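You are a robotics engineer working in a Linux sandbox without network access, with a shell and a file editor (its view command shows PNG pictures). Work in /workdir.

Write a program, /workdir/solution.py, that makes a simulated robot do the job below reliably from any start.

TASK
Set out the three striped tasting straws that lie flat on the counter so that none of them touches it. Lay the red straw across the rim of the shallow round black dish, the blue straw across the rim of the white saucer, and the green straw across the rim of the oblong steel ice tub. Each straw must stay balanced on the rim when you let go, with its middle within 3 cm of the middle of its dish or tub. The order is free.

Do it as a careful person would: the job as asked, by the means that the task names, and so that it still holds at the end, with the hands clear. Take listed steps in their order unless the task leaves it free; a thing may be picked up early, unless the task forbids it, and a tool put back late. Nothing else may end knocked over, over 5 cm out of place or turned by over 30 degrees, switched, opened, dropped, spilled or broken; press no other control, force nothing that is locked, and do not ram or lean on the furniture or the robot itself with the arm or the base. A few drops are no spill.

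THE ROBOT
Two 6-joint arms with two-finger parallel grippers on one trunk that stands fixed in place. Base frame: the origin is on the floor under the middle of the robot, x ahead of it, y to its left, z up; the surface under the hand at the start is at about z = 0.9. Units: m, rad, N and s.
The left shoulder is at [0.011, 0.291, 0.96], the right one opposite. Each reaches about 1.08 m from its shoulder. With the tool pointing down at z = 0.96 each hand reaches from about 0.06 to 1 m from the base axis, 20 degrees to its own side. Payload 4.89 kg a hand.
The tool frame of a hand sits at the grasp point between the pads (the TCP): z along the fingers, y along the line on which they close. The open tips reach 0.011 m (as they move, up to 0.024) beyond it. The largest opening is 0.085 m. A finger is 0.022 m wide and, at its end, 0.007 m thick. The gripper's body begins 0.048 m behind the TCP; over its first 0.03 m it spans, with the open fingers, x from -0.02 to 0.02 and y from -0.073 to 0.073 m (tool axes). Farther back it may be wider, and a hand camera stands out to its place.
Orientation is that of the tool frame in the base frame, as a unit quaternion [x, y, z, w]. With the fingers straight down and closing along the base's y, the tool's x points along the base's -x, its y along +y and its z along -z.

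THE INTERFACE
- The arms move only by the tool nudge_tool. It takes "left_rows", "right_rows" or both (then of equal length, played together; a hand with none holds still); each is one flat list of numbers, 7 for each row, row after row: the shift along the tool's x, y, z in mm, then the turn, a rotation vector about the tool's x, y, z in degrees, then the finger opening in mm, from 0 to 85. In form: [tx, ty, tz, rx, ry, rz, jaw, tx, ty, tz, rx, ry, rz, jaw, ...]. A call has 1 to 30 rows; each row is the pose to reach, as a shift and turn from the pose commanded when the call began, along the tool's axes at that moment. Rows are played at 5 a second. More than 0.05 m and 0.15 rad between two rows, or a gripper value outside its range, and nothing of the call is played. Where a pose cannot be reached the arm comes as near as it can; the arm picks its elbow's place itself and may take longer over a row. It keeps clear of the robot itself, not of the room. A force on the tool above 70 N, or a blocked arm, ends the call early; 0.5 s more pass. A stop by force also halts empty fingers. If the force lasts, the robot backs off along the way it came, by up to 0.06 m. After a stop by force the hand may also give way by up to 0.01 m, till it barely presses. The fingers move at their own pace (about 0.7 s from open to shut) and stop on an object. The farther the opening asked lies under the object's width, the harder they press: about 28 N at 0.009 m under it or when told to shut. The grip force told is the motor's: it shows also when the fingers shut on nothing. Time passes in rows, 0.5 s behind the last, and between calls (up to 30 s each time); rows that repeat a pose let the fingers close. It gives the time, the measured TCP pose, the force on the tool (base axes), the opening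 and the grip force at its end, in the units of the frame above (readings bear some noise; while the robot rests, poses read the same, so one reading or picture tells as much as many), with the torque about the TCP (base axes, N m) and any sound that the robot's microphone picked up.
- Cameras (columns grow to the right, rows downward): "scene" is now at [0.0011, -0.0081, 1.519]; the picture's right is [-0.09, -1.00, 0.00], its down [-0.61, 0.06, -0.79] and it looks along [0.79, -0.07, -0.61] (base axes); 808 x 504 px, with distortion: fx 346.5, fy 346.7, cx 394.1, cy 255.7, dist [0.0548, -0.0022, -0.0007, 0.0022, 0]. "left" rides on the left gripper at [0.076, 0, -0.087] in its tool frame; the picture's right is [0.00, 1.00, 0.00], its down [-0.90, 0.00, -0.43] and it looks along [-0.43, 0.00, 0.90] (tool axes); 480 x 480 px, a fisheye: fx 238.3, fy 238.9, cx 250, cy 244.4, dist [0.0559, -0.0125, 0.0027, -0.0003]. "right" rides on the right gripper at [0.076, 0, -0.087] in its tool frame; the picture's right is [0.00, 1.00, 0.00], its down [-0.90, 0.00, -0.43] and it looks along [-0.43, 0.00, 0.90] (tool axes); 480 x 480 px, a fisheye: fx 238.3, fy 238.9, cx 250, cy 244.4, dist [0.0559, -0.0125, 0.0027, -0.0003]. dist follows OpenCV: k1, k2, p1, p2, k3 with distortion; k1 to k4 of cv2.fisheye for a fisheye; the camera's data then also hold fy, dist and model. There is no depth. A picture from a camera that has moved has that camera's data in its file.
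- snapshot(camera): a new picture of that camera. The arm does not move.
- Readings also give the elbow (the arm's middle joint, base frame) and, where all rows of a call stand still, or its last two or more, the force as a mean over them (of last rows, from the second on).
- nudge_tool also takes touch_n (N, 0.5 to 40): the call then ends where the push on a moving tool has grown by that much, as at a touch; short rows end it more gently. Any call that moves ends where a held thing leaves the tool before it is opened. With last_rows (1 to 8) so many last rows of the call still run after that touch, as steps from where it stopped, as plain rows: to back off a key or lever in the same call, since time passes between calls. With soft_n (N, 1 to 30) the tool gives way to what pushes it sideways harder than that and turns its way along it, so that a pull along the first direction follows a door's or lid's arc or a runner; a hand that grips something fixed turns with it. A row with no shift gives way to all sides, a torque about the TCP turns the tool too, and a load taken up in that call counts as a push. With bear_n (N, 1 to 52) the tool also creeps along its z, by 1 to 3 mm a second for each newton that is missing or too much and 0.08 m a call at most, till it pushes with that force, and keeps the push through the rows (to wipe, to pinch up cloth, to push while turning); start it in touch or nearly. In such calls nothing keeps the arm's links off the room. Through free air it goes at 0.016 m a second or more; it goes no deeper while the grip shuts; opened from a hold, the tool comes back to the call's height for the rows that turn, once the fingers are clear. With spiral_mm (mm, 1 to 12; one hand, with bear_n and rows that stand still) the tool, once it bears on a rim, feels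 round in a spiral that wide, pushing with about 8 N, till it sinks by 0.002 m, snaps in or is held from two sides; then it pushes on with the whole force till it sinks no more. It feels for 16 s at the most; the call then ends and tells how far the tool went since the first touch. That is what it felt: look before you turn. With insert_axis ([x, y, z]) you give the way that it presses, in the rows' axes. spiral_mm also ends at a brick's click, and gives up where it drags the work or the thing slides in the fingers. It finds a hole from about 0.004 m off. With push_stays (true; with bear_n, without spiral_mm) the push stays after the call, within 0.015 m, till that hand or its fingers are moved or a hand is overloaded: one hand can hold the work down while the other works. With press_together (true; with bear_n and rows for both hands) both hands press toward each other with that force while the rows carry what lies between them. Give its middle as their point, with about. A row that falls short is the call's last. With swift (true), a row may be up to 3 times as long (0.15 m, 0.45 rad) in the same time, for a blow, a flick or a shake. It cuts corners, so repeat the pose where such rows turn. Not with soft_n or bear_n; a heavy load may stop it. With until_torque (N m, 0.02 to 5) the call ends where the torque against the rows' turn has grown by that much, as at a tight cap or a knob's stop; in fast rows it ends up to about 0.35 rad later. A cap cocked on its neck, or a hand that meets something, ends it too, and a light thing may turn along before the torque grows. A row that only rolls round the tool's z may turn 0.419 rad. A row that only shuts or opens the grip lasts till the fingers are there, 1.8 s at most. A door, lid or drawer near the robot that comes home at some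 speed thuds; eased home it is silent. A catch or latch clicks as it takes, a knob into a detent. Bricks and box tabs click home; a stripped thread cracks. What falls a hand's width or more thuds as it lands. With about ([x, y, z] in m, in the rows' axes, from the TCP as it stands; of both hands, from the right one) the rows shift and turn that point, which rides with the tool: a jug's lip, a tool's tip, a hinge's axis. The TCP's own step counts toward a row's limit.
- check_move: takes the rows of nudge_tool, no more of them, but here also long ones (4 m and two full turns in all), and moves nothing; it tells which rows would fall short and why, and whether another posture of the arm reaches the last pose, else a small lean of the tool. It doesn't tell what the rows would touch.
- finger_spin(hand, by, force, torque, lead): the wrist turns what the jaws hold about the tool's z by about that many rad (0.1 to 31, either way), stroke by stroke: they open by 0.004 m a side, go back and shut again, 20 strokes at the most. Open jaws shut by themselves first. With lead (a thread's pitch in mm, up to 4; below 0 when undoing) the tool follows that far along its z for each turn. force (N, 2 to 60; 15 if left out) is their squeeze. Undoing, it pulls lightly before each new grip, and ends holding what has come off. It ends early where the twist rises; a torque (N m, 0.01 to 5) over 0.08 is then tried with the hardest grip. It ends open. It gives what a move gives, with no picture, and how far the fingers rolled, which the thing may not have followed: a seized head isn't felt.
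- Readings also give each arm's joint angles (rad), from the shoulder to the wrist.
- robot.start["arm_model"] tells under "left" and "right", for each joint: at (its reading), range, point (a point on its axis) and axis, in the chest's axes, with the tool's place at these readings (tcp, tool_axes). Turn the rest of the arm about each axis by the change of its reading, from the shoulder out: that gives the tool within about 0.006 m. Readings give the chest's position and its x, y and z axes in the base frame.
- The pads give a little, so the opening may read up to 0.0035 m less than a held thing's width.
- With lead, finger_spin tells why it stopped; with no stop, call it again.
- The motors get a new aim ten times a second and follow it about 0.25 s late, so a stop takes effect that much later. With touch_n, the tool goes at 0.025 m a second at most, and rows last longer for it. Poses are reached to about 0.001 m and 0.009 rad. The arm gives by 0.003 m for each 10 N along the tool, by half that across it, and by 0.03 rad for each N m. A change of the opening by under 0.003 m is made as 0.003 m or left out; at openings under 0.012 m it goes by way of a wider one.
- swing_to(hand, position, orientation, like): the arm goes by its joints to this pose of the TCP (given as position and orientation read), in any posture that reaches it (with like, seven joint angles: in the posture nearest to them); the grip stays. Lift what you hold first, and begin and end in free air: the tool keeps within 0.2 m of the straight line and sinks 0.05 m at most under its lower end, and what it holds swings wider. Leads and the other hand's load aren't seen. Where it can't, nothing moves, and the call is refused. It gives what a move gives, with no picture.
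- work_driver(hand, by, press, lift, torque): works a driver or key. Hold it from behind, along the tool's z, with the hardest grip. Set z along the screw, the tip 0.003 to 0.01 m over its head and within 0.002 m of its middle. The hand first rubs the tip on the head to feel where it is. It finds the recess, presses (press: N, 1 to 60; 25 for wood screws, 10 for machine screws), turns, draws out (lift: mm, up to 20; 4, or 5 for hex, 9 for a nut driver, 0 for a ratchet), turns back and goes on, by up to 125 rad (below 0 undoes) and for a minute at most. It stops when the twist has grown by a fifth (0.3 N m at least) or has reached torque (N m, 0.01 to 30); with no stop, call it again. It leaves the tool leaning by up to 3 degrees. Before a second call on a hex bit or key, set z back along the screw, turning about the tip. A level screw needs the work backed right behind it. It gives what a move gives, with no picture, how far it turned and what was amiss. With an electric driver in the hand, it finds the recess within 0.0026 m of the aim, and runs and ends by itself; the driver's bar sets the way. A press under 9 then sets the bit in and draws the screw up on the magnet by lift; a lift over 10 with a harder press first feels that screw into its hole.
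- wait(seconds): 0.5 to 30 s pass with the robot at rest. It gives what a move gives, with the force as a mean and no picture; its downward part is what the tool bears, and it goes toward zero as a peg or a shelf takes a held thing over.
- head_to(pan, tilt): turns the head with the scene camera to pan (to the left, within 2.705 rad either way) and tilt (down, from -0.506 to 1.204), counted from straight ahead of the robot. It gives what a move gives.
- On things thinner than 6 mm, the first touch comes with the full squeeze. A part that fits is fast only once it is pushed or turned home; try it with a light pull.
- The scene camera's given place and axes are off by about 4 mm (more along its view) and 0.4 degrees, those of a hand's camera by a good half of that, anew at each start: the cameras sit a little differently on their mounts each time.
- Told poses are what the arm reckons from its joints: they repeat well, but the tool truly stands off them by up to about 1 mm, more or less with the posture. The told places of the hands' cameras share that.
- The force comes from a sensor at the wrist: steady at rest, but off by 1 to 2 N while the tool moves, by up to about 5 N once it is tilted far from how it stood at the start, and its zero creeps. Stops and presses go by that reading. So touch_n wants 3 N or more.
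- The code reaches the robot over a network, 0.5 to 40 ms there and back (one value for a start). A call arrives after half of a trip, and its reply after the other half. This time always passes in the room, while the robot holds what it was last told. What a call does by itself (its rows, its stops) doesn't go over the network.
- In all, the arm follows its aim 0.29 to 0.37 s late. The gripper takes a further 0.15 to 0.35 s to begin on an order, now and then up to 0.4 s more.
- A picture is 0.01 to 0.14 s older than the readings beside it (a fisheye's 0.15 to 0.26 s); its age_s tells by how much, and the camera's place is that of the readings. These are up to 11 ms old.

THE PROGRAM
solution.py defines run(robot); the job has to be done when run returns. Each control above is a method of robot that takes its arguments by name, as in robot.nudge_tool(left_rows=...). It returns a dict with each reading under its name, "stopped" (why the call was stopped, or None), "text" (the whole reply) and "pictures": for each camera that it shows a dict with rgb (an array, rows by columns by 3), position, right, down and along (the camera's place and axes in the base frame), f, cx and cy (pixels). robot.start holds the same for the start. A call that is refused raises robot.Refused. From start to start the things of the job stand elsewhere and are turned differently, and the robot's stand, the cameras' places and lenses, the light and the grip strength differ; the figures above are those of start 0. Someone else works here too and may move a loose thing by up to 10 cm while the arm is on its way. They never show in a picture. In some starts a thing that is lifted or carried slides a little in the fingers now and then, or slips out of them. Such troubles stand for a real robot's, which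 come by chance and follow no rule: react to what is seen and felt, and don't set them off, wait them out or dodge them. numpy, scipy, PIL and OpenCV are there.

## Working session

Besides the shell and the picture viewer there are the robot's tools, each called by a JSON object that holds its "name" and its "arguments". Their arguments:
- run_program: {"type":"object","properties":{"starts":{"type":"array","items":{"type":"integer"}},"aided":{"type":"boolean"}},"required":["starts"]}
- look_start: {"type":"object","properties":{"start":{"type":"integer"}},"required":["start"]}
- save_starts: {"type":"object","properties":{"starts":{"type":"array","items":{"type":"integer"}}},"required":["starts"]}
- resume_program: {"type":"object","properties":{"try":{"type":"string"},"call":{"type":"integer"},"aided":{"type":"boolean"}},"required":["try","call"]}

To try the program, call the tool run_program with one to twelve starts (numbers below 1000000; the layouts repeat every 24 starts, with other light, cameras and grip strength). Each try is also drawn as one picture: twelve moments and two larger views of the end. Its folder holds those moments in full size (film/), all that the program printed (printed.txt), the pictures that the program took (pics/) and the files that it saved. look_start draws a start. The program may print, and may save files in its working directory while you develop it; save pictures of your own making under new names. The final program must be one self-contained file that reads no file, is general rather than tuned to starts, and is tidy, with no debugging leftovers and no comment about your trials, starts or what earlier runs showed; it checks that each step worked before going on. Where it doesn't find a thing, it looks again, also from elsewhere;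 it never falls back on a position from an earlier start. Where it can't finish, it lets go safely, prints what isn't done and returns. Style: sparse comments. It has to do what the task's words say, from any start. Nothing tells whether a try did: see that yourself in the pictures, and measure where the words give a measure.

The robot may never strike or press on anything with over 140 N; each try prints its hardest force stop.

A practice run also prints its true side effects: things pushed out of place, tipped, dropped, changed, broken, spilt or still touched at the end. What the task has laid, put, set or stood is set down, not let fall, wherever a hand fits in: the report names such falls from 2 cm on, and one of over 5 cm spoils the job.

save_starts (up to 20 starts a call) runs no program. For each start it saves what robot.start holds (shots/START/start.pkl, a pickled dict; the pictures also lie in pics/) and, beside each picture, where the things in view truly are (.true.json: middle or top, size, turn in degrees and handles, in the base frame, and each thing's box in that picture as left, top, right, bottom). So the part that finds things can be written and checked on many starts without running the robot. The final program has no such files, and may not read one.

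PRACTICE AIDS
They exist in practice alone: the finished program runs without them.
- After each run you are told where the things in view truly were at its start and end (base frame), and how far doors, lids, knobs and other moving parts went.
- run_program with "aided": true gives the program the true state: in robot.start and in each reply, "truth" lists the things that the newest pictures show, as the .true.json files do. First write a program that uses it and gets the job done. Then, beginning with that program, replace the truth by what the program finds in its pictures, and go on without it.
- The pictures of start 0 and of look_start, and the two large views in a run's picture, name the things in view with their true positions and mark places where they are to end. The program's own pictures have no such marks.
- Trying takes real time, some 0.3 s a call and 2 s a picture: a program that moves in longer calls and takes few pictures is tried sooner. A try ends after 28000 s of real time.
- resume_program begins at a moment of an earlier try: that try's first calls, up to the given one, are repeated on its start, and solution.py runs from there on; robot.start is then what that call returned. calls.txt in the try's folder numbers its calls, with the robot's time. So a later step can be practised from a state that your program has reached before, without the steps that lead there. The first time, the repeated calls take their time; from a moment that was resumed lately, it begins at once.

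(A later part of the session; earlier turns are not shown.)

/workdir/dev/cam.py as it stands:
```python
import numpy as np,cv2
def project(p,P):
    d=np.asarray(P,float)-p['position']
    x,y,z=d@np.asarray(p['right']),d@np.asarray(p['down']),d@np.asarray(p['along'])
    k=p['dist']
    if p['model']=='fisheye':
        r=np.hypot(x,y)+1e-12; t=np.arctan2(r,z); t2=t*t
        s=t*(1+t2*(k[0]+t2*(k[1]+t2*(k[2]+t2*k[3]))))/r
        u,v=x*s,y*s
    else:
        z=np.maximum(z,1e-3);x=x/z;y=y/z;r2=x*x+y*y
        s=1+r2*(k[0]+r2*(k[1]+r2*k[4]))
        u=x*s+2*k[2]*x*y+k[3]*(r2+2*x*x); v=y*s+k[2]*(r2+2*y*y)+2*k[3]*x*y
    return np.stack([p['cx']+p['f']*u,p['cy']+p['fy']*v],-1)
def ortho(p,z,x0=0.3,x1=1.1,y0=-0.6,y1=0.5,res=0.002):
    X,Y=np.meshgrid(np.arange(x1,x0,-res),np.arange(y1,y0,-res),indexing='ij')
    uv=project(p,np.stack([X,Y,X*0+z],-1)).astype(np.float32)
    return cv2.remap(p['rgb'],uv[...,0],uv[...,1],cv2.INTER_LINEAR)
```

View /workdir/dev/h.png

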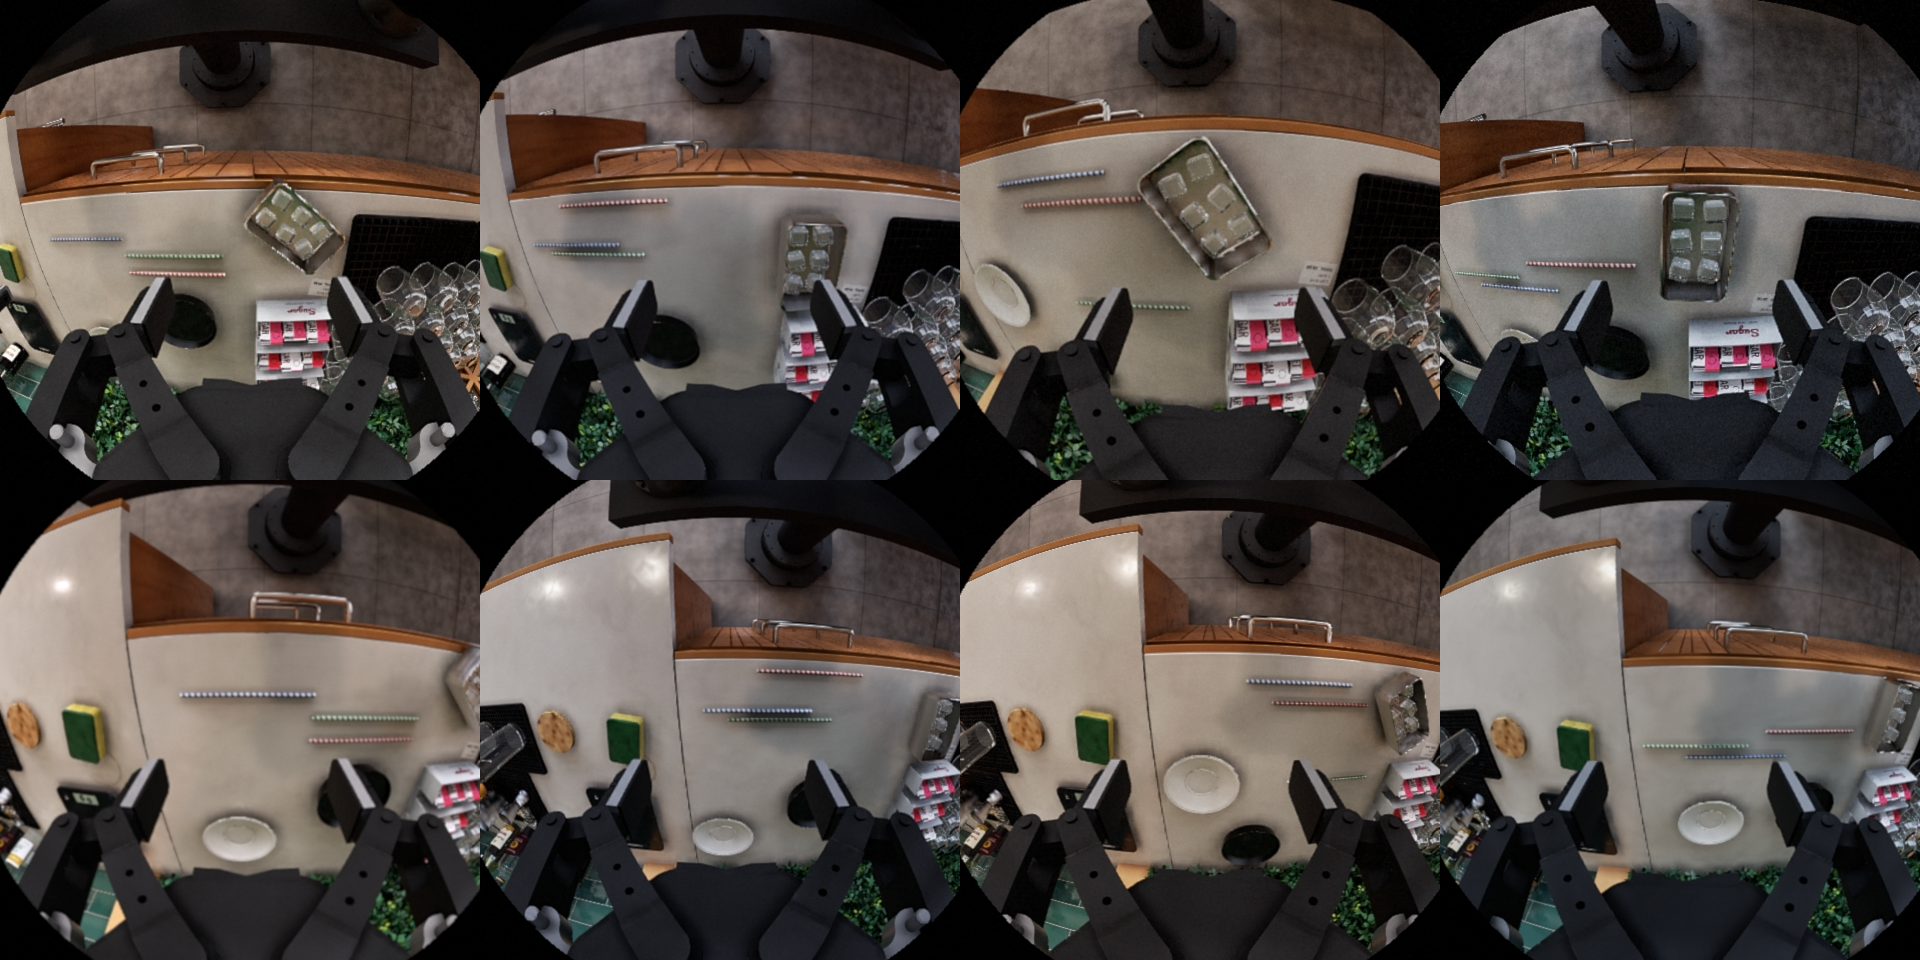

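View /workdir/dev/o.png

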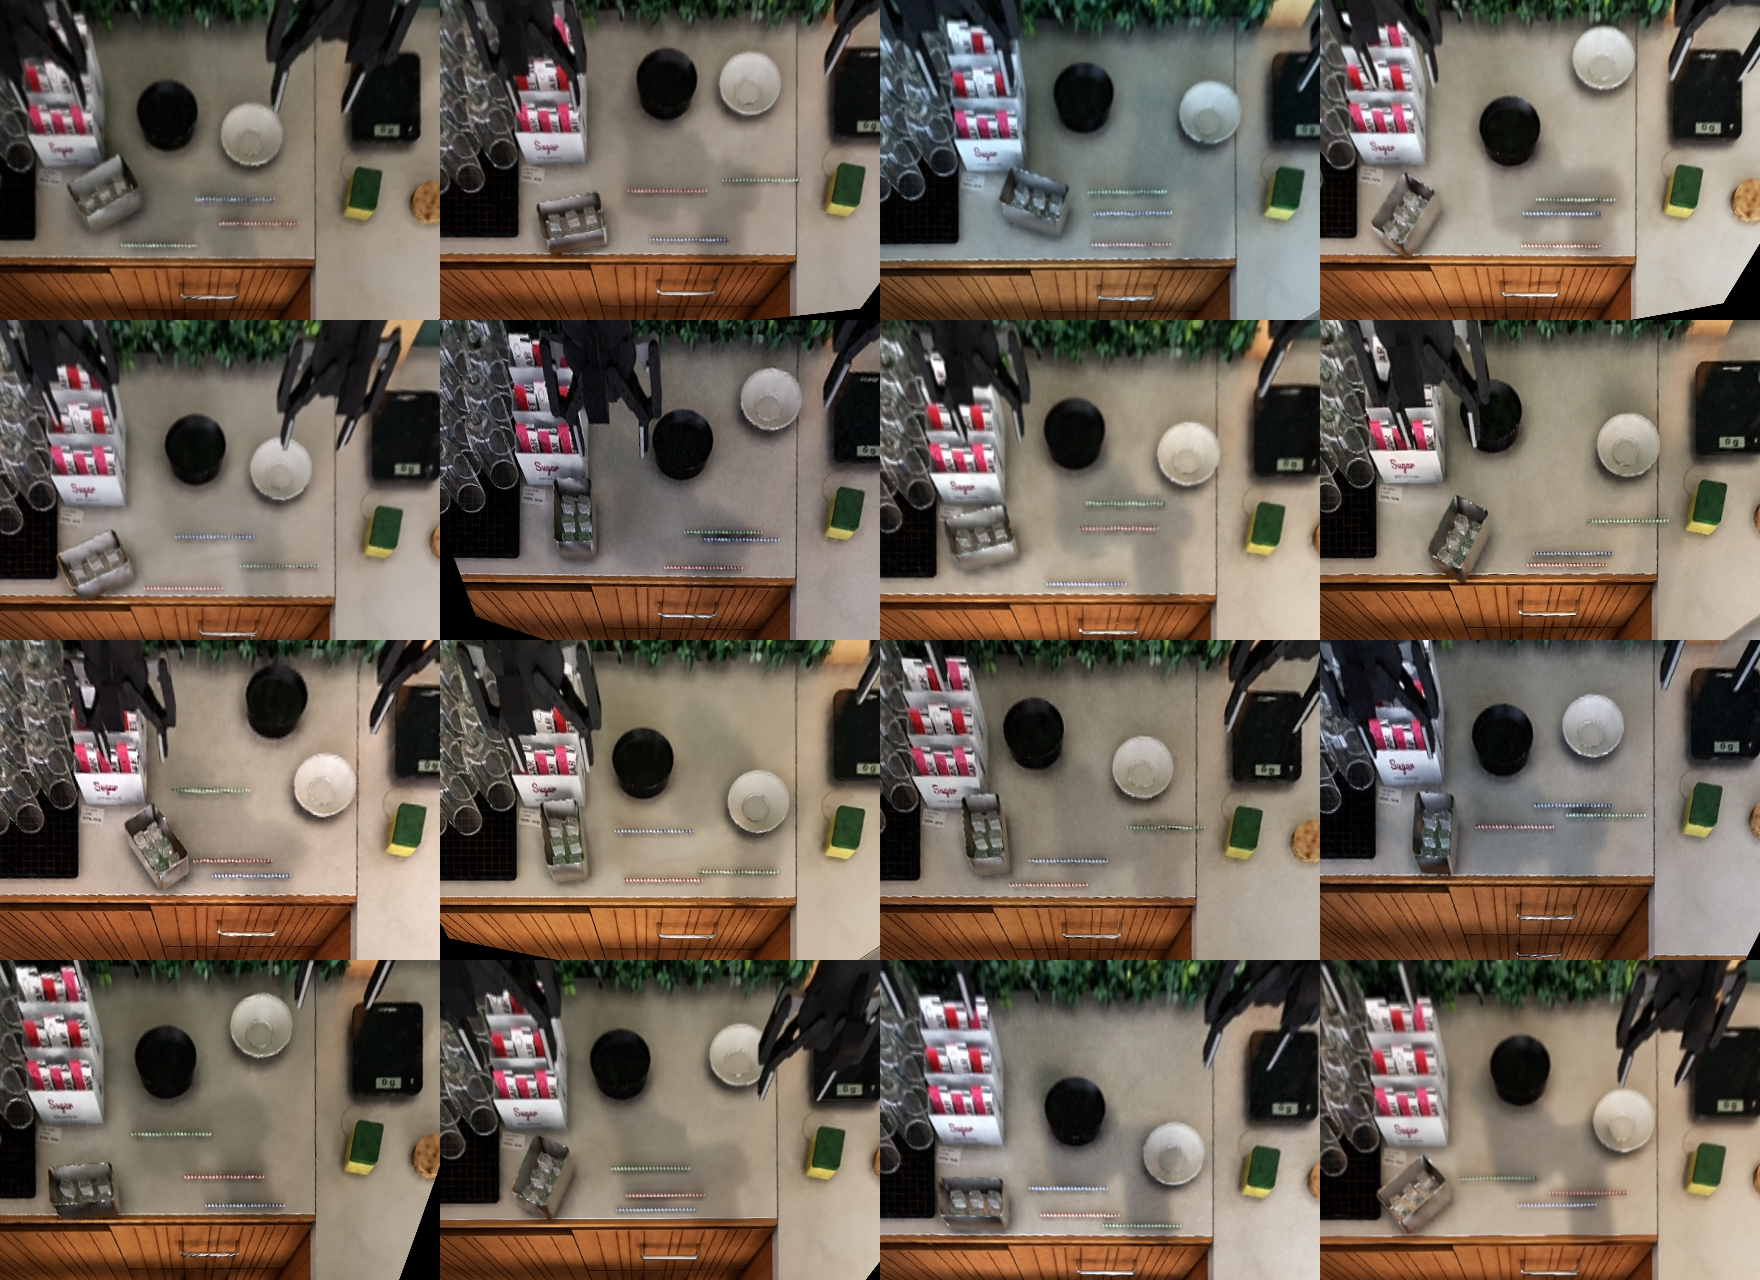

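```bash
cd /workdir; cat > solution.py <<'E'
import numpy as np, cv2, pickle
from scipy.spatial.transform import Rotation as Rot
E
cat dev/cam.py | tail -n +2 >> solution.py
cat >> solution.py <<'E'
def frame(yaw,lean=0.0):
    x=np.array([np.cos(yaw),np.sin(yaw),0]);z=np.array([0,0,-1.])
    return Rot.from_matrix(np.stack([x,np.cross(z,x),z],1))*Rot.from_rotvec([lean,0,0])
class A:
    def __init__(s,robot): s.r=robot;s.s=robot.start;s.jaw={'left':85,'right':85}
    def pose(s,h='right'): return np.array(s.s[h+'_position']),Rot.from_quat(s.s[h+'_orientation'])
    def move(s,p,R,jaw=None,h='right',step=0.03,hold=0,**kw):
        p0,R0=s.pose(h)
        if jaw is not None: s.jaw[h]=jaw
        d=R0.inv().apply(np.array(p)-p0); w=(R0.inv()*R).as_rotvec()
        n=int(max(1,np.ceil(np.linalg.norm(d)/step),np.ceil(np.linalg.norm(w)/0.14)))
        rows=[]
        for i in list(range(1,n+1))+[n]*hold: rows+=[*(d*1000*i/n),*np.degrees(w*i/n),s.jaw[h]]
        s.s=s.r.nudge_tool(**{h+'_rows':[float(v) for v in rows]},**kw); s.log(h,p,R)
    def rel(s,dz,jaw=None,n=1,hold=0,**kw):
        if jaw is not None: s.jaw['right']=jaw
        rows=[]
        for i in list(range(1,n+1))+[n]*hold: rows+=[0,0,dz*i/n,0,0,0,s.jaw['right']]
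        s.s=s.r.nudge_tool(right_rows=rows,**kw); print('rel',dz,jaw,end=' ');s.log('right')
    def log(s,h,p=None,R=None):
        q,Q=s.pose(h)
        print(s.s['time'],q,'err',None if p is None else (np.round((q-p)*1000,1),np.round(np.degrees((R.inv()*Q).as_rotvec()),2)),s.s[h+'_contact_force'],s.s[h+'_wrist_torque'],s.s[h+'_grip_width'],s.s[h+'_grasp_force'],s.s['stopped'],list(s.s['pictures']))
    def snap(s,c):
        r=s.r.snapshot(camera=c); s.s=r
        print('  truth',[(t['centre'],t['yaw'],t['tilt']) for t in r['truth'] if 'straw' in t['name']])
        return r
def run(robot):
    a=A(robot)
    T=robot.start['truth']
    a.move([0.40,0.55,1.2],frame(np.pi),h='left')
    print(a.s['text'])
    a.move([0.42,-0.45,1.15],frame(-np.pi/2),jaw=16)
    r=robot.head_to(pan=0,tilt=0.75)
    r=a.snap('scene'); print(r.keys())
    print(robot.check_move(right_rows=[0,-600,0,0,0,0,20]))
    print(robot.check_move(right_rows=[0,-100,0,0,0,0,20]))
    S=[t for t in T if 'straw' in t['name']]
    V=[[t for t in T if t['name']==n][0] for n in ('rimming dish','saucer','ice tub')]
    for k,(st,v) in enumerate(zip(S,V)):
        c=np.array(st['centre']); R=frame(-np.pi/2)
        a.move([c[0],c[1],1.03],R,jaw=16); a.snap('right')
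        a.move([c[0],c[1],0.945],R); a.snap('right')
        a.move([c[0],c[1],0.929],R,hold=2)
        if k==0:
            for i in range(8):
                a.rel(1,hold=2)
                if a.s['right_contact_force'][2]>3: break
        else:
            a.rel(9,n=9,touch_n=3)
            a.rel(0,hold=2)
        f=a.s['right_contact_force'][2]
        a.rel(-0.3*f-0.5,hold=2)
        a.rel(0,jaw=[4,2,0][k],hold=4); a.snap('right')
        z0=a.pose()[0][2]
        a.rel(-10,n=3);a.rel(-60,n=4); a.snap('right')
        t=np.array(v['centre']); yaw=-np.pi/2 if k<2 else np.radians(v['yaw']-90)
        R=frame(yaw); zt=z0+v['foot_top_z'][1]-0.9
        a.move([t[0],t[1],z0+0.07],R); a.snap('right'); a.snap('scene')
        a.move([t[0],t[1],zt+0.003],R,hold=2)
        f0=a.s['right_contact_force'][2]
        for i in range(12):
            a.rel(0.5,hold=2)
            if a.s['right_contact_force'][2]-f0>0.7: break
        a.snap('right')
        a.rel(0,jaw=13,hold=4); a.snap('right')
        a.rel(-10,n=5);a.rel(-60,n=4); a.snap('right')
        robot.wait(seconds=5); a.snap('right')
    a.move([0.42,-0.45,1.15],frame(-np.pi/2),jaw=16)
    a.snap('scene')
E
```

```text
(no output)
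```

{"name": "run_program", "arguments": {"starts": [0], "aided": true}}

```text
start 0: the program crashed; ended at 8 s after 6 calls; force stops 0; side effects: none; picture: runs/002_start0/film.png
truly, at the start (base frame, m): paper straw middle [0.627, -0.022, 0.903], turned -90.0 degrees; rimming dish middle [0.745, -0.02, 0.913], turned 20.0 degrees; paper straw middle [0.551, -0.218, 0.903], turned -90.0 degrees; saucer middle [0.855, -0.236, 0.91], turned 115.0 degrees; paper straw middle [0.587, -0.023, 0.903], turned -90.0 degrees; ice tub middle [0.522, 0.197, 0.925], turned 51.0 degrees; ice cube middle [0.479, 0.175, 0.917], turned 59.0 degrees; ice cube middle [0.51, 0.15, 0.917], turned 51.0 degrees; ice cube middle [0.506, 0.209, 0.917], turned 54.0 degrees; ice cube middle [0.538, 0.184, 0.917], turned 62.0 degrees; ice cube middle [0.534, 0.244, 0.917], turned 39.0 degrees; ice cube middle [0.565, 0.219, 0.917], turned 37.0 degrees; sugar sachet middle [0.72, 0.165, 0.939]; sweetener sachet middle [0.728, 0.165, 0.94]; sponge middle [0.61, -0.5, 0.916]; sugar sachet middle [0.719, 0.212, 0.936]
truly, at the end (base frame, m): paper straw middle [0.627, -0.022, 0.903], turned -90.0 degrees; rimming dish middle [0.745, -0.02, 0.913], turned 20.0 degrees; paper straw middle [0.551, -0.218, 0.903], turned -90.0 degrees; saucer middle [0.855, -0.236, 0.91], turned 115.0 degrees; paper straw middle [0.587, -0.023, 0.903], turned -90.0 degrees; ice tub middle [0.522, 0.197, 0.925], turned 51.0 degrees; sponge middle [0.61, -0.5, 0.916]; stemless glass middle [0.64, 0.51, 0.959], turned -58.0 degrees; stemless glass middle [0.643, 0.601, 0.959], turned 67.0 degrees; stemless glass middle [0.638, 0.687, 0.959], turned -168.0 degrees; stemless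 glass middle [0.645, 0.423, 0.959], turned 177.0 degrees; stemless glass middle [0.566, 0.77, 0.959], turned -43.0 degrees; coaster middle [0.6, -0.68, 0.909], turned -70.0 degrees; coaster middle [0.6, -0.68, 0.903], turned -90.0 degrees; stemless glass middle [0.724, 0.519, 0.959], turned -11.0 degrees; stemless glass middle [0.726, 0.604, 0.959], turned 114.0 degrees
truly, parts that move: top counter drawer slides from 0 (shut) to 400 (open) mm: 0 at the start, 0 to 0 on the way, 0 at the end
0, 'tilt': 0, 'foot_top_z': [0.9, 0.92]}, {'name': 'paper straw', 'centre': [0.587, -0.023, 0.903], 'size': [0.197, 0.006, 0.006], 'yaw': -90.0, 'tilt': 0, 'foot_top_z': [0.9, 0.906]}, {'name': 'ice tub', 'centre': [0.522, 0.197, 0.925], 'size': [0.15, 0.09, 0.05], 'yaw': 51.0, 'tilt': 0, 'foot_top_z': [0.9, 0.95]}, {'name': 'sponge', 'centre': [0.61, -0.5, 0.916], 'corners': [[0.659, -0.478, 0.903], [0.571, -0.463, 0.903], [0.561, -0.522, 0.917], [0.649, -0.537, 0.929]], 'top_z': 0.932}, {'name': 'stemless glass', 'centre': [0.64, 0.51, 0.959], 'size': [0.083, 0.083, 0.101], 'yaw': -58.0, 'tilt': 180, 'foot_top_z': [0.909, 1.01]}, {'name': 'stemless glass', 'centre': [0.643, 0.601, 0.959], 'size': [0.083, 0.083, 0.101], 'yaw': 67.0, 'tilt': 180, 'foot_top_z': [0.909, 1.01]}, {'name': 'stemless glass', 'centre': [0.638, 0.687, 0.959], 'size': [0.083, 0.083, 0.101], 'yaw': -168.0, 'tilt': 180, 'foot_top_z': [0.909, 1.01]}, {'name': 'stemless glass', 'centre': [0.645, 0.423, 0.959], 'size': [0.083, 0.083, 0.101], 'yaw': 177.0, 'tilt': 180, 'foot_top_z': [0.909, 1.01]}, {'name': 'stemless glass', 'centre': [0.566, 0.77, 0.959], 'size': [0.083, 0.083, 0.101], 'yaw': -43.0, 'tilt': 180, 'foot_top_z': [0.909, 1.01]}, {'name': 'coaster', 'centre': [0.6, -0.68, 0.909], 'size': [0.1, 0.1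, 0.006], 'yaw': -70.0, 'tilt': 0, 'foot_top_z': [0.906, 0.912]}, {'name': 'coaster', 'centre': [0.6, -0.68, 0.903], 'size': [0.1, 0.1, 0.006], 'yaw': -90.0, 'tilt': 0, 'foot_top_z': [0.9, 0.906]}, {'name': 'stemless glass', 'centre': [0.724, 0.519, 0.959], 'size': [0.083, 0.083, 0.101], 'yaw': -11.0, 'tilt': 180, 'foot_top_z': [0.909, 1.01]}, {'name': 'stemless glass', 'centre': [0.726, 0.604, 0.959], 'size': [0.083, 0.083, 0.101], 'yaw': 114.0, 'tilt': 180, 'foot_top_z': [0.909, 1.01]}], 'pictures': {}}
Traceback (most recent call last):
  File "solution.py", line 60, in run
    a.move([c[0],c[1],1.03],R,jaw=16); a.snap('right')
    ~~~~~~^^^^^^^^^^^^^^^^^^^^^^^^^^^
  File "solution.py", line 27, in move
    p0,R0=s.pose(h)
          ~~~~~~^^^
  File "solution.py", line 25, in pose
    def pose(s,h='right'): return np.array(s.s[h+'_position']),Rot.from_quat(s.s[h+'_orientation'])
                                           ~~~^^^^^^^^^^^^^^^
KeyError: 'right_position'
```

```bash
cd /workdir; cut -c1-420 runs/002_start0/printed.txt | head -50; cut -c1-200 runs/002_start0/calls.txt; ls runs/002_start0/pics; sed -i 's/r=s.r.snapshot(camera=c); s.s=r/r=s.r.snapshot(camera=c)/; /check_move/d; /a.s\[.text.\]/d' solution.py
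```

```text
3.7 [0.3997 0.5499 1.2004] err (array([-0.3, -0.1,  0.4]), array([ 0.11, -0.  , -0.  ])) [0.3, 0.5, -0.2] [-0.07, 0.04, -0.01] 0.0852 0.0 None []
time: 3.7
left_position: [0.3997, 0.5499, 1.2004]
left_orientation: [0.0, 1.0, -0.001, 0.0]
left_contact_force: [0.3, 0.5, -0.2]
left_wrist_torque: [-0.07, 0.04, -0.01]
left_grip_width: 0.0852
left_grasp_force: 0.0
left_joint angles: [-0.744, -0.347, 0.0, 1.705, 1.356, 1.569, -0.745]
left_elbow: [-0.0421, 0.3169, 1.3601]
right_position: [0.5173, -0.2161, 1.1416]
right_orientation: [0.0, 1.0, 0.0, 0.001]
right_contact_force: [0.4, 0.0, 0.0]
right_wrist_torque: [-0.01, 0.06, 0.0]
right_grip_width: 0.0852
right_grasp_force: 0.1
right_joint angles: [0.148, -0.023, 0.0, 1.597, 1.574, 1.571, 0.148]
right_elbow: [0.0489, -0.414, 1.3851]
left joints allow a turn about the tool's z of: [2.269, -3.665]
chest position: [-0.0001, -0.0002, 0.96]
chest axes: [[1.0, 0.0, 0.0001], [0.0, 1.0, 0.0001], [-0.0001, -0.0001, 1.0]]
head pan, tilt: [-0.093, 0.658]
6.7 [ 0.4196 -0.4502  1.1501] err (array([-0.4, -0.2,  0.1]), array([ 0.16, -0.16, -0.  ])) [0.5, 0.3, -0.2] [-0.05, 0.1, 0.01] 0.0156 0.1 None []
  truth [([0.627, -0.022, 0.903], -90.0, 0), ([0.551, -0.218, 0.903], -90.0, 0), ([0.587, -0.023, 0.903], -90.0, 0)]
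dict_keys(['stopped', 'text', 'taken', 'truth', 'pictures'])
{'stopped': None, 'text': 'right hand would fall short: row 1 (row 1: joint 3 at its end (1 is at the shoulder); short by 0.155 m and 0.0 rad; no clear posture reaches the last pose from here)', 'right hand would fall short': 'row 1 (row 1: joint 3 at its end (1 is at the shoulder); short by 0.155 m and 0.0 rad; no clear posture reaches the last pose from here)', 'truth': [{'name': 'paper straw', 'centre': [0.627, -0
{'stopped': None, 'text': 'every row is in reach', 'every row is in reach': '', 'truth': [{'name': 'paper straw', 'centre': [0.627, -0.022, 0.903], 'size': [0.197, 0.006, 0.006], 'yaw': -90.0, 'tilt': 0, 'foot_top_z': [0.9, 0.906]}, {'name': 'rimming dish', 'centre': [0.745, -0.02, 0.913], 'size': [0.148, 0.144, 0.026], 'yaw': 20.0, 'tilt': 0, 'foot_top_z': [0.9, 0.926]}, {'name': 'paper straw', 'centre': [0.551, -0.
Traceback (most recent call last):
  File "solution.py", line 60, in run
    a.move([c[0],c[1],1.03],R,jaw=16); a.snap('right')
    ~~~~~~^^^^^^^^^^^^^^^^^^^^^^^^^^^
  File "solution.py", line 27, in move
    p0,R0=s.pose(h)
          ~~~~~~^^^
  File "solution.py", line 25, in pose
    def pose(s,h='right'): return np.array(s.s[h+'_position']),Rot.from_quat(s.s[h+'_orientation'])
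                                           ~~~^^^^^^^^^^^^^^^
KeyError: 'right_position'
1 3.7 s nudge_tool
2 6.7 s nudge_tool
3 7.8 s head_to
4 7.8 s snapshot
5 7.8 s check_move
6 7.8 s check_move
000_left.json
000_left.png
000_right.json
000_right.png
000_scene.json
000_scene.png
005_scene.json
005_scene.png
```

{"name": "run_program", "arguments": {"starts": [0], "aided": true}}

```text
start 0: the program ran to its end; ended at 129 s after 105 calls; force stops 0; side effects: glass of straws straw3 broken; picture: runs/003_start0/film.png
truly, at the start (base frame, m): paper straw middle [0.627, -0.022, 0.903], turned -90.0 degrees; rimming dish middle [0.745, -0.02, 0.913], turned 20.0 degrees; paper straw middle [0.551, -0.218, 0.903], turned -90.0 degrees; saucer middle [0.855, -0.236, 0.91], turned 115.0 degrees; paper straw middle [0.587, -0.023, 0.903], turned -90.0 degrees; ice tub middle [0.522, 0.197, 0.925], turned 51.0 degrees; ice cube middle [0.479, 0.175, 0.917], turned 59.0 degrees; ice cube middle [0.51, 0.15, 0.917], turned 51.0 degrees; ice cube middle [0.506, 0.209, 0.917], turned 54.0 degrees; ice cube middle [0.538, 0.184, 0.917], turned 62.0 degrees; ice cube middle [0.534, 0.244, 0.917], turned 39.0 degrees; ice cube middle [0.565, 0.219, 0.917], turned 37.0 degrees; sugar sachet middle [0.72, 0.165, 0.939]; sweetener sachet middle [0.728, 0.165, 0.94]; sponge middle [0.61, -0.5, 0.916]; sugar sachet middle [0.719, 0.212, 0.936]
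truly, at the end (base frame, m): paper straw middle [0.744, -0.02, 0.929], turned -90.0 degrees; rimming dish middle [0.745, -0.02, 0.913], turned 20.0 degrees; paper straw middle [0.853, -0.236, 0.923], turned -90.0 degrees; saucer middle [0.855, -0.236, 0.91], turned 115.0 degrees; paper straw middle [0.521, 0.193, 0.952], turned -39.0 degrees; ice tub middle [0.522, 0.197, 0.925], turned 51.0 degrees; sponge middle [0.61, -0.5, 0.916]; stemless glass middle [0.64, 0.51, 0.959], turned -58.0 degrees; stemless glass middle [0.643, 0.601, 0.959], turned 67.0 degrees; stemless glass middle [0.638, 0.687, 0.959], turned -168.0 degrees; stemless glass middle [0.645, 0.423, 0.959], turned 177.0 degrees; stemless glass middle [0.566, 0.77, 0.959], turned -43.0 degrees; coaster middle [0.6, -0.68, 0.909], turned -70.0 degrees; coaster middle [0.6, -0.68, 0.903], turned -90.0 degrees; stemless glass middle [0.724, 0.519, 0.959], turned -11.0 degrees; stemless glass middle [0.726, 0.604, 0.959], turned 114.0 degrees
truly, parts that move: top counter drawer slides from 0 (shut) to 400 (open) mm: 0 at the start, 0 to 0 on the way, 0 at the end; kitchen scale tare button slides from 0 (shut) to 2 (open) mm: -0 at the start, -0 to -0 on the way, -0 at the end
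] [-0.09, 0.08, 0.0] 0.0033 23.2 None []
rel -60 None 102.7 [ 0.5871 -0.023   0.9951] err None [0.5, 0.3, 0.1] [-0.05, 0.07, -0.01] 0.0033 23.1 None []
  truth [([0.744, -0.02, 0.929], -90.0, 23), ([0.853, -0.236, 0.923], -90.0, 23), ([0.587, -0.023, 0.973], -90.0, 20)]
105.0 [0.5203 0.1972 0.996 ] err (array([-1.7,  0.2,  0.5]), array([-0.04, -0.11, -0.21])) [0.9, -0.2, 0.0] [0.04, 0.12, 0.02] 0.0033 23.2 None []
  truth [([0.744, -0.02, 0.929], -90.0, 23), ([0.853, -0.236, 0.923], -90.0, 23), ([0.52, 0.197, 0.973], -39.0, 20)]
  truth [([0.744, -0.02, 0.929], -90.0, 23), ([0.853, -0.236, 0.923], -90.0, 23), ([0.52, 0.197, 0.973], -39.0, 20)]
106.2 [0.5228 0.1959 0.9793] err (array([ 0.8, -1.1,  0.8]), array([ 0.07, -0.15,  0.01])) [0.2, 0.7, 0.0] [-0.11, 0.02, 0.01] 0.0033 22.8 None []
rel 0.5 None 107.5 [0.5228 0.196  0.9783] err None [0.4, 0.3, 0.4] [-0.06, 0.06, 0.02] 0.0033 23.3 None []
rel 0.5 None 108.7 [0.5228 0.1961 0.9783] err None [0.1, 0.2, 0.5] [-0.04, 0.02, 0.01] 0.0033 23.2 None []
rel 0.5 None 109.9 [0.5228 0.1961 0.9774] err None [0.5, 0.3, 0.4] [-0.05, 0.08, 0.0] 0.0033 23.7 None []
rel 0.5 None 111.2 [0.5228 0.1961 0.9774] err None [0.8, 0.4, 0.3] [-0.08, 0.11, 0.01] 0.0033 23.4 None []
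rel 0.5 None 112.4 [0.5226 0.1961 0.9763] err None [0.4, 0.2, 0.1] [-0.04, 0.06, 0.01] 0.0033 22.6 None []
rel 0.5 None 113.6 [0.5226 0.1961 0.9763] err None [0.5, 0.3, 0.8] [-0.06, 0.07, 0.01] 0.0033 22.9 None []
  truth [([0.744, -0.02, 0.929], -90.0, 23), ([0.853, -0.236, 0.923], -90.0, 23), ([0.523, 0.196, 0.954], -39.0, 20)]
rel 0 13 115.5 [0.5227 0.196  0.9752] err None [0.6, 0.5, 0.2] [-0.08, 0.09, 0.02] 0.0129 0.0 None []
  truth [([0.744, -0.02, 0.929], -90.0, 23), ([0.853, -0.236, 0.923], -90.0, 23), ([0.521, 0.193, 0.952], -39.0, 110)]
rel -10 None 117.2 [0.5228 0.1962 0.9856] err None [0.3, 0.3, -0.6] [-0.04, 0.06, 0.01] 0.0129 0.0 None []
rel -60 None 118.6 [0.5227 0.1961 1.0457] err None [0.3, 0.4, -0.4] [-0.06, 0.05, -0.01] 0.0129 0.1 None []
  truth [([0.744, -0.02, 0.929], -90.0, 23), ([0.853, -0.236, 0.923], -90.0, 23), ([0.521, 0.193, 0.952], -39.0, 110)]
  truth [([0.744, -0.02, 0.929], -90.0, 23), ([0.853, -0.236, 0.923], -90.0, 23), ([0.521, 0.193, 0.952], -39.0, 110)]
129.5 [ 0.4189 -0.4492  1.1505] err (array([-1.1,  0.8,  0.5]), array([-0.  , -0.  ,  0.16])) [0.5, 0.6, 0.1] [-0.08, 0.07, 0.02] 0.0159 0.1 None []
  truth [([0.744, -0.02, 0.929], -90.0, 23), ([0.853, -0.236, 0.923], -90.0, 23), ([0.521, 0.193, 0.952], -39.0, 110)]
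```

```bash
cd /workdir; sed -e 's/array//g; s/err None//; s/None \[\]//; s/None//; s/  */ /g' runs/003_start0/printed.txt | cut -c1-150 | head -86
```

```text
3.7 [0.3996 0.5504 1.2009] err (([-0.4, 0.4, 0.9]), ([ 0.11, -0. , -0. ])) [0.2, 0.3, -0.2] [-0.04, 0.02, 0.0] 0.0852 0.0 
6.7 [ 0.4196 -0.4498 1.1504] err (([-0.4, 0.2, 0.4]), ([-0. , -0. , 0.16])) [0.4, 0.5, -0.2] [-0.08, 0.07, 0.0] 0.0156 0.1 
 truth [([0.627, -0.022, 0.903], -90.0, 0), ([0.551, -0.218, 0.903], -90.0, 0), ([0.587, -0.023, 0.903], -90.0, 0)]
dict_keys(['stopped', 'text', 'taken', 'truth', 'pictures'])
11.8 [ 0.6263 -0.0213 1.0297] err (([-0.7, 0.7, -0.3]), ([-0.08, 0.08, 0.16])) [0.2, 0.2, -0.2] [-0.02, 0.05, 0.0] 0.0156 0.1 
 truth [([0.627, -0.022, 0.903], -90.0, 0), ([0.551, -0.218, 0.903], -90.0, 0), ([0.587, -0.023, 0.903], -90.0, 0)]
13.1 [ 0.6268 -0.0217 0.945 ] err (([-0.2, 0.3, 0. ]), ([-0.08, 0.08, -0.4 ])) [0.3, 0.1, 0.0] [-0.04, 0.06, 0.02] 0.0156 0.1 
 truth [([0.627, -0.022, 0.903], -90.0, 0), ([0.551, -0.218, 0.903], -90.0, 0), ([0.587, -0.023, 0.903], -90.0, 0)]
14.3 [ 0.6269 -0.022 0.9291] err (([-0.1, 0. , 0.1]), ([-0.08, 0.08, 0.08])) [0.9, -0.3, -0.2] [0.05, 0.15, 0.0] 0.0156 0.2 
rel 1 15.6 [ 0.627 -0.022 0.928] [0.5, 0.1, 0.1] [-0.03, 0.09, 0.01] 0.0156 0.0 
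rel 1 16.8 [ 0.6271 -0.022 0.927 ] [0.4, 0.0, 0.2] [0.0, 0.07, 0.01] 0.0156 0.1 
rel 1 18.0 [ 0.6268 -0.022 0.926 ] [0.8, 0.3, 0.3] [-0.06, 0.12, 0.01] 0.0156 0.1 
rel 1 19.3 [ 0.627 -0.0221 0.925 ] [0.3, 0.7, 0.7] [-0.09, 0.06, 0.02] 0.0156 0.0 
rel 1 20.5 [ 0.627 -0.022 0.9247] [0.7, 0.4, 2.8] [-0.06, 0.08, 0.02] 0.0156 0.0 
rel 1 21.8 [ 0.627 -0.0221 0.9247] [0.2, 0.0, 5.7] [-0.06, 0.1, 0.03] 0.0156 0.2 
rel -2.21 23.0 [ 0.627 -0.022 0.9247] [0.7, 0.4, 1.1] [-0.03, 0.1, 0.02] 0.0156 0.3 
rel 0 4 25.0 [ 0.627 -0.022 0.9247] [0.4, 0.7, 0.8] [-0.1, 0.07, 0.02] 0.0057 6.5 
 truth [([0.627, -0.022, 0.903], -90.0, 0), ([0.551, -0.218, 0.903], -90.0, 0), ([0.587, -0.023, 0.903], -90.0, 0)]
rel -10 26.3 [ 0.6273 -0.0218 0.9346] [0.4, 0.2, -0.6] [-0.03, 0.04, -0.01] 0.0057 6.7 
rel -60 27.7 [ 0.6267 -0.0226 0.9954] [0.4, 0.3, -0.2] [-0.06, 0.07, -0.01] 0.0057 6.5 
 truth [([0.626, -0.023, 0.974], -90.0, 0), ([0.551, -0.218, 0.903], -90.0, 0), ([0.587, -0.023, 0.903], -90.0, 0)]
29.2 [ 0.745 -0.0201 0.9943] err (([ 0. , -0.1, -0.4]), ([-0.08, -0.4 , 0.08])) [0.0, 0.3, -0.1] [-0.06, 0.0, 0.0] 0.0057 6.1 
 truth [([0.745, -0.02, 0.973], -90.0, 1), ([0.551, -0.218, 0.903], -90.0, 0), ([0.587, -0.023, 0.903], -90.0, 0)]
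 truth [([0.745, -0.02, 0.973], -90.0, 1), ([0.551, -0.218, 0.903], -90.0, 0), ([0.587, -0.023, 0.903], -90.0, 0)]
30.6 [ 0.7456 -0.0202 0.9536] err (([ 0.6, -0.2, -0.1]), ([0.08, 0.08, 0.08])) [0.6, 0.3, 0.2] [-0.04, 0.09, 0.02] 0.0057 6.8 
rel 0.5 31.9 [ 0.7456 -0.0202 0.9537] [0.6, 0.4, 0.6] [-0.06, 0.08, 0.03] 0.0057 6.7 
rel 0.5 33.1 [ 0.7457 -0.0204 0.9525] [0.2, 0.5, 0.4] [-0.07, 0.02, 0.02] 0.0057 6.0 
rel 0.5 34.3 [ 0.7457 -0.0204 0.9525] [0.3, 0.5, 0.2] [-0.07, 0.04, 0.02] 0.0057 6.9 
rel 0.5 35.6 [ 0.7458 -0.0204 0.9517] [0.8, 0.7, -0.2] [-0.1, 0.12, 0.01] 0.0057 6.3 
rel 0.5 36.8 [ 0.7458 -0.0204 0.9517] [0.6, 0.3, -0.1] [-0.05, 0.1, 0.02] 0.0057 6.1 
rel 0.5 38.0 [ 0.7456 -0.0203 0.9511] [0.7, 0.4, 1.2] [-0.07, 0.12, 0.01] 0.0057 6.6 
 truth [([0.745, -0.02, 0.929], -90.0, 0), ([0.551, -0.218, 0.903], -90.0, 0), ([0.587, -0.023, 0.903], -90.0, 0)]
rel 0 13 40.1 [ 0.7456 -0.0203 0.9511] [0.7, 0.4, 0.2] [-0.06, 0.09, 0.01] 0.0129 0.1 
 truth [([0.744, -0.02, 0.929], -90.0, 23), ([0.551, -0.218, 0.903], -90.0, 0), ([0.587, -0.023, 0.903], -90.0, 0)]
rel -10 41.8 [ 0.7456 -0.0204 0.9614] [0.7, 0.3, -0.1] [-0.06, 0.09, -0.01] 0.0129 0.0 
rel -60 43.2 [ 0.7454 -0.0196 1.0204] [0.2, 0.4, -0.5] [-0.05, 0.03, 0.0] 0.0129 0.0 
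 truth [([0.744, -0.02, 0.929], -90.0, 23), ([0.551, -0.218, 0.903], -90.0, 0), ([0.587, -0.023, 0.903], -90.0, 0)]
 truth [([0.744, -0.02, 0.929], -90.0, 23), ([0.551, -0.218, 0.903], -90.0, 0), ([0.587, -0.023, 0.903], -90.0, 0)]
51.6 [ 0.5513 -0.2187 1.0296] err (([ 0.3, -0.7, -0.4]), ([ 0.16, 0. , -0.16])) [0.7, 0.4, 0.1] [-0.05, 0.11, 0.01] 0.0159 0.0 
 truth [([0.744, -0.02, 0.929], -90.0, 23), ([0.551, -0.218, 0.903], -90.0, 0), ([0.587, -0.023, 0.903], -90.0, 0)]
52.8 [ 0.5506 -0.218 0.946 ] err (([-0.4, 0. , 1. ]), ([-0. , -0. , 0.08])) [0.5, 0.3, 0.1] [-0.04, 0.07, 0.0] 0.0159 0.1 
 truth [([0.744, -0.02, 0.929], -90.0, 23), ([0.551, -0.218, 0.903], -90.0, 0), ([0.587, -0.023, 0.903], -90.0, 0)]
54.1 [ 0.5513 -0.2181 0.9284] err (([ 0.3, -0.1, -0.6]), ([-0. , -0. , 0.08])) [0.2, 0.2, 0.2] [-0.03, 0.02, 0.01] 0.0159 0.1 
rel 9 55.9 [ 0.5512 -0.218 0.9245] [0.5, 0.3, 0.9] [-0.06, 0.07, 0.02] 0.0159 0.0 stopped in row 7 (right hand): the force on the tool changed by as m
rel 0 57.1 [ 0.5512 -0.218 0.9246] [0.8, 0.3, 0.5] [-0.05, 0.12, 0.0] 0.0159 0.0 
rel -0.65 58.4 [ 0.5512 -0.218 0.9255] [0.6, 0.3, 0.7] [-0.03, 0.09, 0.02] 0.0159 0.1 
rel 0 2 60.4 [ 0.5512 -0.218 0.9254] [0.5, 0.5, 0.4] [-0.07, 0.06, 0.01] 0.0057 9.9 
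 truth [([0.744, -0.02, 0.929], -90.0, 23), ([0.551, -0.218, 0.903], -90.0, 1), ([0.587, -0.023, 0.903], -90.0, 0)]
rel -10 61.7 [ 0.5512 -0.218 0.9349] [0.3, 0.2, -0.3] [-0.02, 0.05, -0.02] 0.0057 9.9 
rel -60 63.1 [ 0.5513 -0.218 0.9957] [0.6, 0.2, -0.2] [-0.01, 0.09, 0.0] 0.0057 9.1 
 truth [([0.744, -0.02, 0.929], -90.0, 23), ([0.551, -0.218, 0.973], -90.0, 1), ([0.587, -0.023, 0.903], -90.0, 0)]
66.1 [ 0.8555 -0.235 0.9942] err (([ 0.5, 1. , -1.2]), ([-0.08, -0.08, 0.08])) [0.6, 0.3, -0.3] [-0.04, 0.08, 0.02] 0.0057 10.0 
 truth [([0.744, -0.02, 0.929], -90.0, 23), ([0.855, -0.235, 0.972], -90.0, 1), ([0.587, -0.023, 0.903], -90.0, 0)]
 truth [([0.744, -0.02, 0.929], -90.0, 23), ([0.855, -0.235, 0.972], -90.0, 1), ([0.587, -0.023, 0.903], -90.0, 0)]
67.6 [ 0.8546 -0.2361 0.9487] err (([-0.4, -0.1, 0.3]), ([ 0. , 0. , -0.4])) [0.5, 0.2, -0.2] [-0.03, 0.06, 0.01] 0.0057 9.9 
rel 0.5 68.8 [ 0.8545 -0.2361 0.9488] [0.7, 0.3, -0.1] [-0.04, 0.09, 0.02] 0.0057 9.9 
rel 0.5 70.1 [ 0.8544 -0.2361 0.9476] [0.6, 0.5, 0.2] [-0.08, 0.07, 0.0] 0.0057 9.5 
rel 0.5 71.3 [ 0.8544 -0.2361 0.9476] [0.5, 0.2, 0.2] [-0.02, 0.08, 0.01] 0.0057 10.0 
rel 0.5 72.5 [ 0.8545 -0.2362 0.9464] [0.2, 0.4, 0.1] [-0.05, 0.02, 0.01] 0.0057 10.1 
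rel 0.5 73.8 [ 0.8545 -0.2362 0.9464] [0.6, 0.1, 0.4] [-0.02, 0.09, 0.01] 0.0057 9.7 
rel 0.5 75.0 [ 0.8549 -0.2364 0.9458] [0.5, 0.1, 0.3] [-0.01, 0.07, 0.02] 0.0057 9.4 
rel 0.5 76.2 [ 0.8549 -0.2364 0.9458] [0.3, 0.3, 0.5] [-0.03, 0.03, 0.02] 0.0057 10.3 
rel 0.5 77.5 [ 0.8549 -0.2364 0.9458] [0.4, 0.1, 2.7] [-0.03, 0.03, 0.01] 0.0057 10.1 
 truth [([0.744, -0.02, 0.929], -90.0, 23), ([0.854, -0.236, 0.923], -90.0, 1), ([0.587, -0.023, 0.903], -90.0, 0)]
rel 0 13 79.5 [ 0.8545 -0.2365 0.9447] [0.3, 0.3, 0.4] [-0.04, 0.05, 0.01] 0.0129 0.1 
 truth [([0.744, -0.02, 0.929], -90.0, 23), ([0.853, -0.236, 0.923], -90.0, 23), ([0.587, -0.023, 0.903], -90.0, 0)]
rel -10 81.2 [ 0.8541 -0.2363 0.9549] [0.4, 0.1, -0.2] [-0.02, 0.06, -0.01] 0.0129 0.1 
rel -60 82.6 [ 0.855 -0.2361 1.0147] [1.0, 0.7, -0.4] [-0.09, 0.15, -0.02] 0.0129 0.1 
 truth [([0.744, -0.02, 0.929], -90.0, 23), ([0.853, -0.236, 0.923], -90.0, 23), ([0.587, -0.023, 0.903], -90.0, 0)]
 truth [([0.744, -0.02, 0.929], -90.0, 23), ([0.853, -0.236, 0.923], -90.0, 23), ([0.587, -0.023, 0.903], -90.0, 0)]
91.2 [ 0.5875 -0.0221 1.0297] err (([ 0.5, 0.9, -0.3]), ([0.24, 0.08, 0.16])) [1.0, 0.3, 0.1] [-0.03, 0.15, 0.02] 0.0159 0.1 
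 truth [([0.744, -0.02, 0.929], -90.0, 23), ([0.853, -0.236, 0.923], -90.0, 23), ([0.587, -0.023, 0.903], -90.0, 0)]
92.4 [ 0.5867 -0.0232 0.945 ] err (([-0.3, -0.2, 0. ]), ([-0.08, 0.08, 0.08])) [0.2, 0.5, 0.3] [-0.08, 0.03, 0.03] 0.0159 0.0 
 truth [([0.744, -0.02, 0.929], -90.0, 23), ([0.853, -0.236, 0.923], -90.0, 23), ([0.587, -0.023, 0.903], -90.0, 0)]
93.7 [ 0.5865 -0.0232 0.929 ] err (([-0.5, -0.2, 0. ]), ([-0.08, 0.08, 0.08])) [0.8, 0.4, 0.6] [-0.06, 0.12, 0.02] 0.0159 0.2 
rel 9 95.5 [ 0.5868 -0.0229 0.9247] [0.4, 0.0, 1.0] [-0.02, 0.06, 0.01] 0.0159 0.0 stopped in row 7 (right hand): the force on the tool changed by as 
rel 0 96.8 [ 0.5868 -0.0229 0.9247] [0.4, 0.0, 0.7] [-0.01, 0.06, 0.01] 0.0159 0.2 
rel -0.71 98.0 [ 0.5868 -0.023 0.9255] [0.7, 0.0, 0.4] [0.0, 0.1, 0.01] 0.0159 0.1 
rel 0 0 100.0 [ 0.5868 -0.023 0.9255] [0.6, 0.3, 0.0] [-0.05, 0.1, 0.0] 0.0033 23.0 
 truth [([0.744, -0.02, 0.929], -90.0, 23), ([0.853, -0.236, 0.923], -90.0, 23), ([0.586, -0.023, 0.903], -90.0, 20)]
rel -10 101.3 [ 0.5868 -0.0229 0.9352] [0.5, 0.6, -0.5] [-0.09, 0.08, 0.0] 0.0033 23.2 
rel -60 102.7 [ 0.5871 -0.023 0.9951] [0.5, 0.3, 0.1] [-0.05, 0.07, -0.01] 0.0033 23.1 
 truth [([0.744, -0.02, 0.929], -90.0, 23), ([0.853, -0.236, 0.923], -90.0, 23), ([0.587, -0.023, 0.973], -90.0, 20)]
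105.0 [0.5203 0.1972 0.996 ] err (([-1.7, 0.2, 0.5]), ([-0.04, -0.11, -0.21])) [0.9, -0.2, 0.0] [0.04, 0.12, 0.02] 0.0033 23.2 
 truth [([0.744, -0.02, 0.929], -90.0, 23), ([0.853, -0.236, 0.923], -90.0, 23), ([0.52, 0.197, 0.973], -39.0, 20)]
 truth [([0.744, -0.02, 0.929], -90.0, 23), ([0.853, -0.236, 0.923], -90.0, 23), ([0.52, 0.197, 0.973], -39.0, 20)]
```

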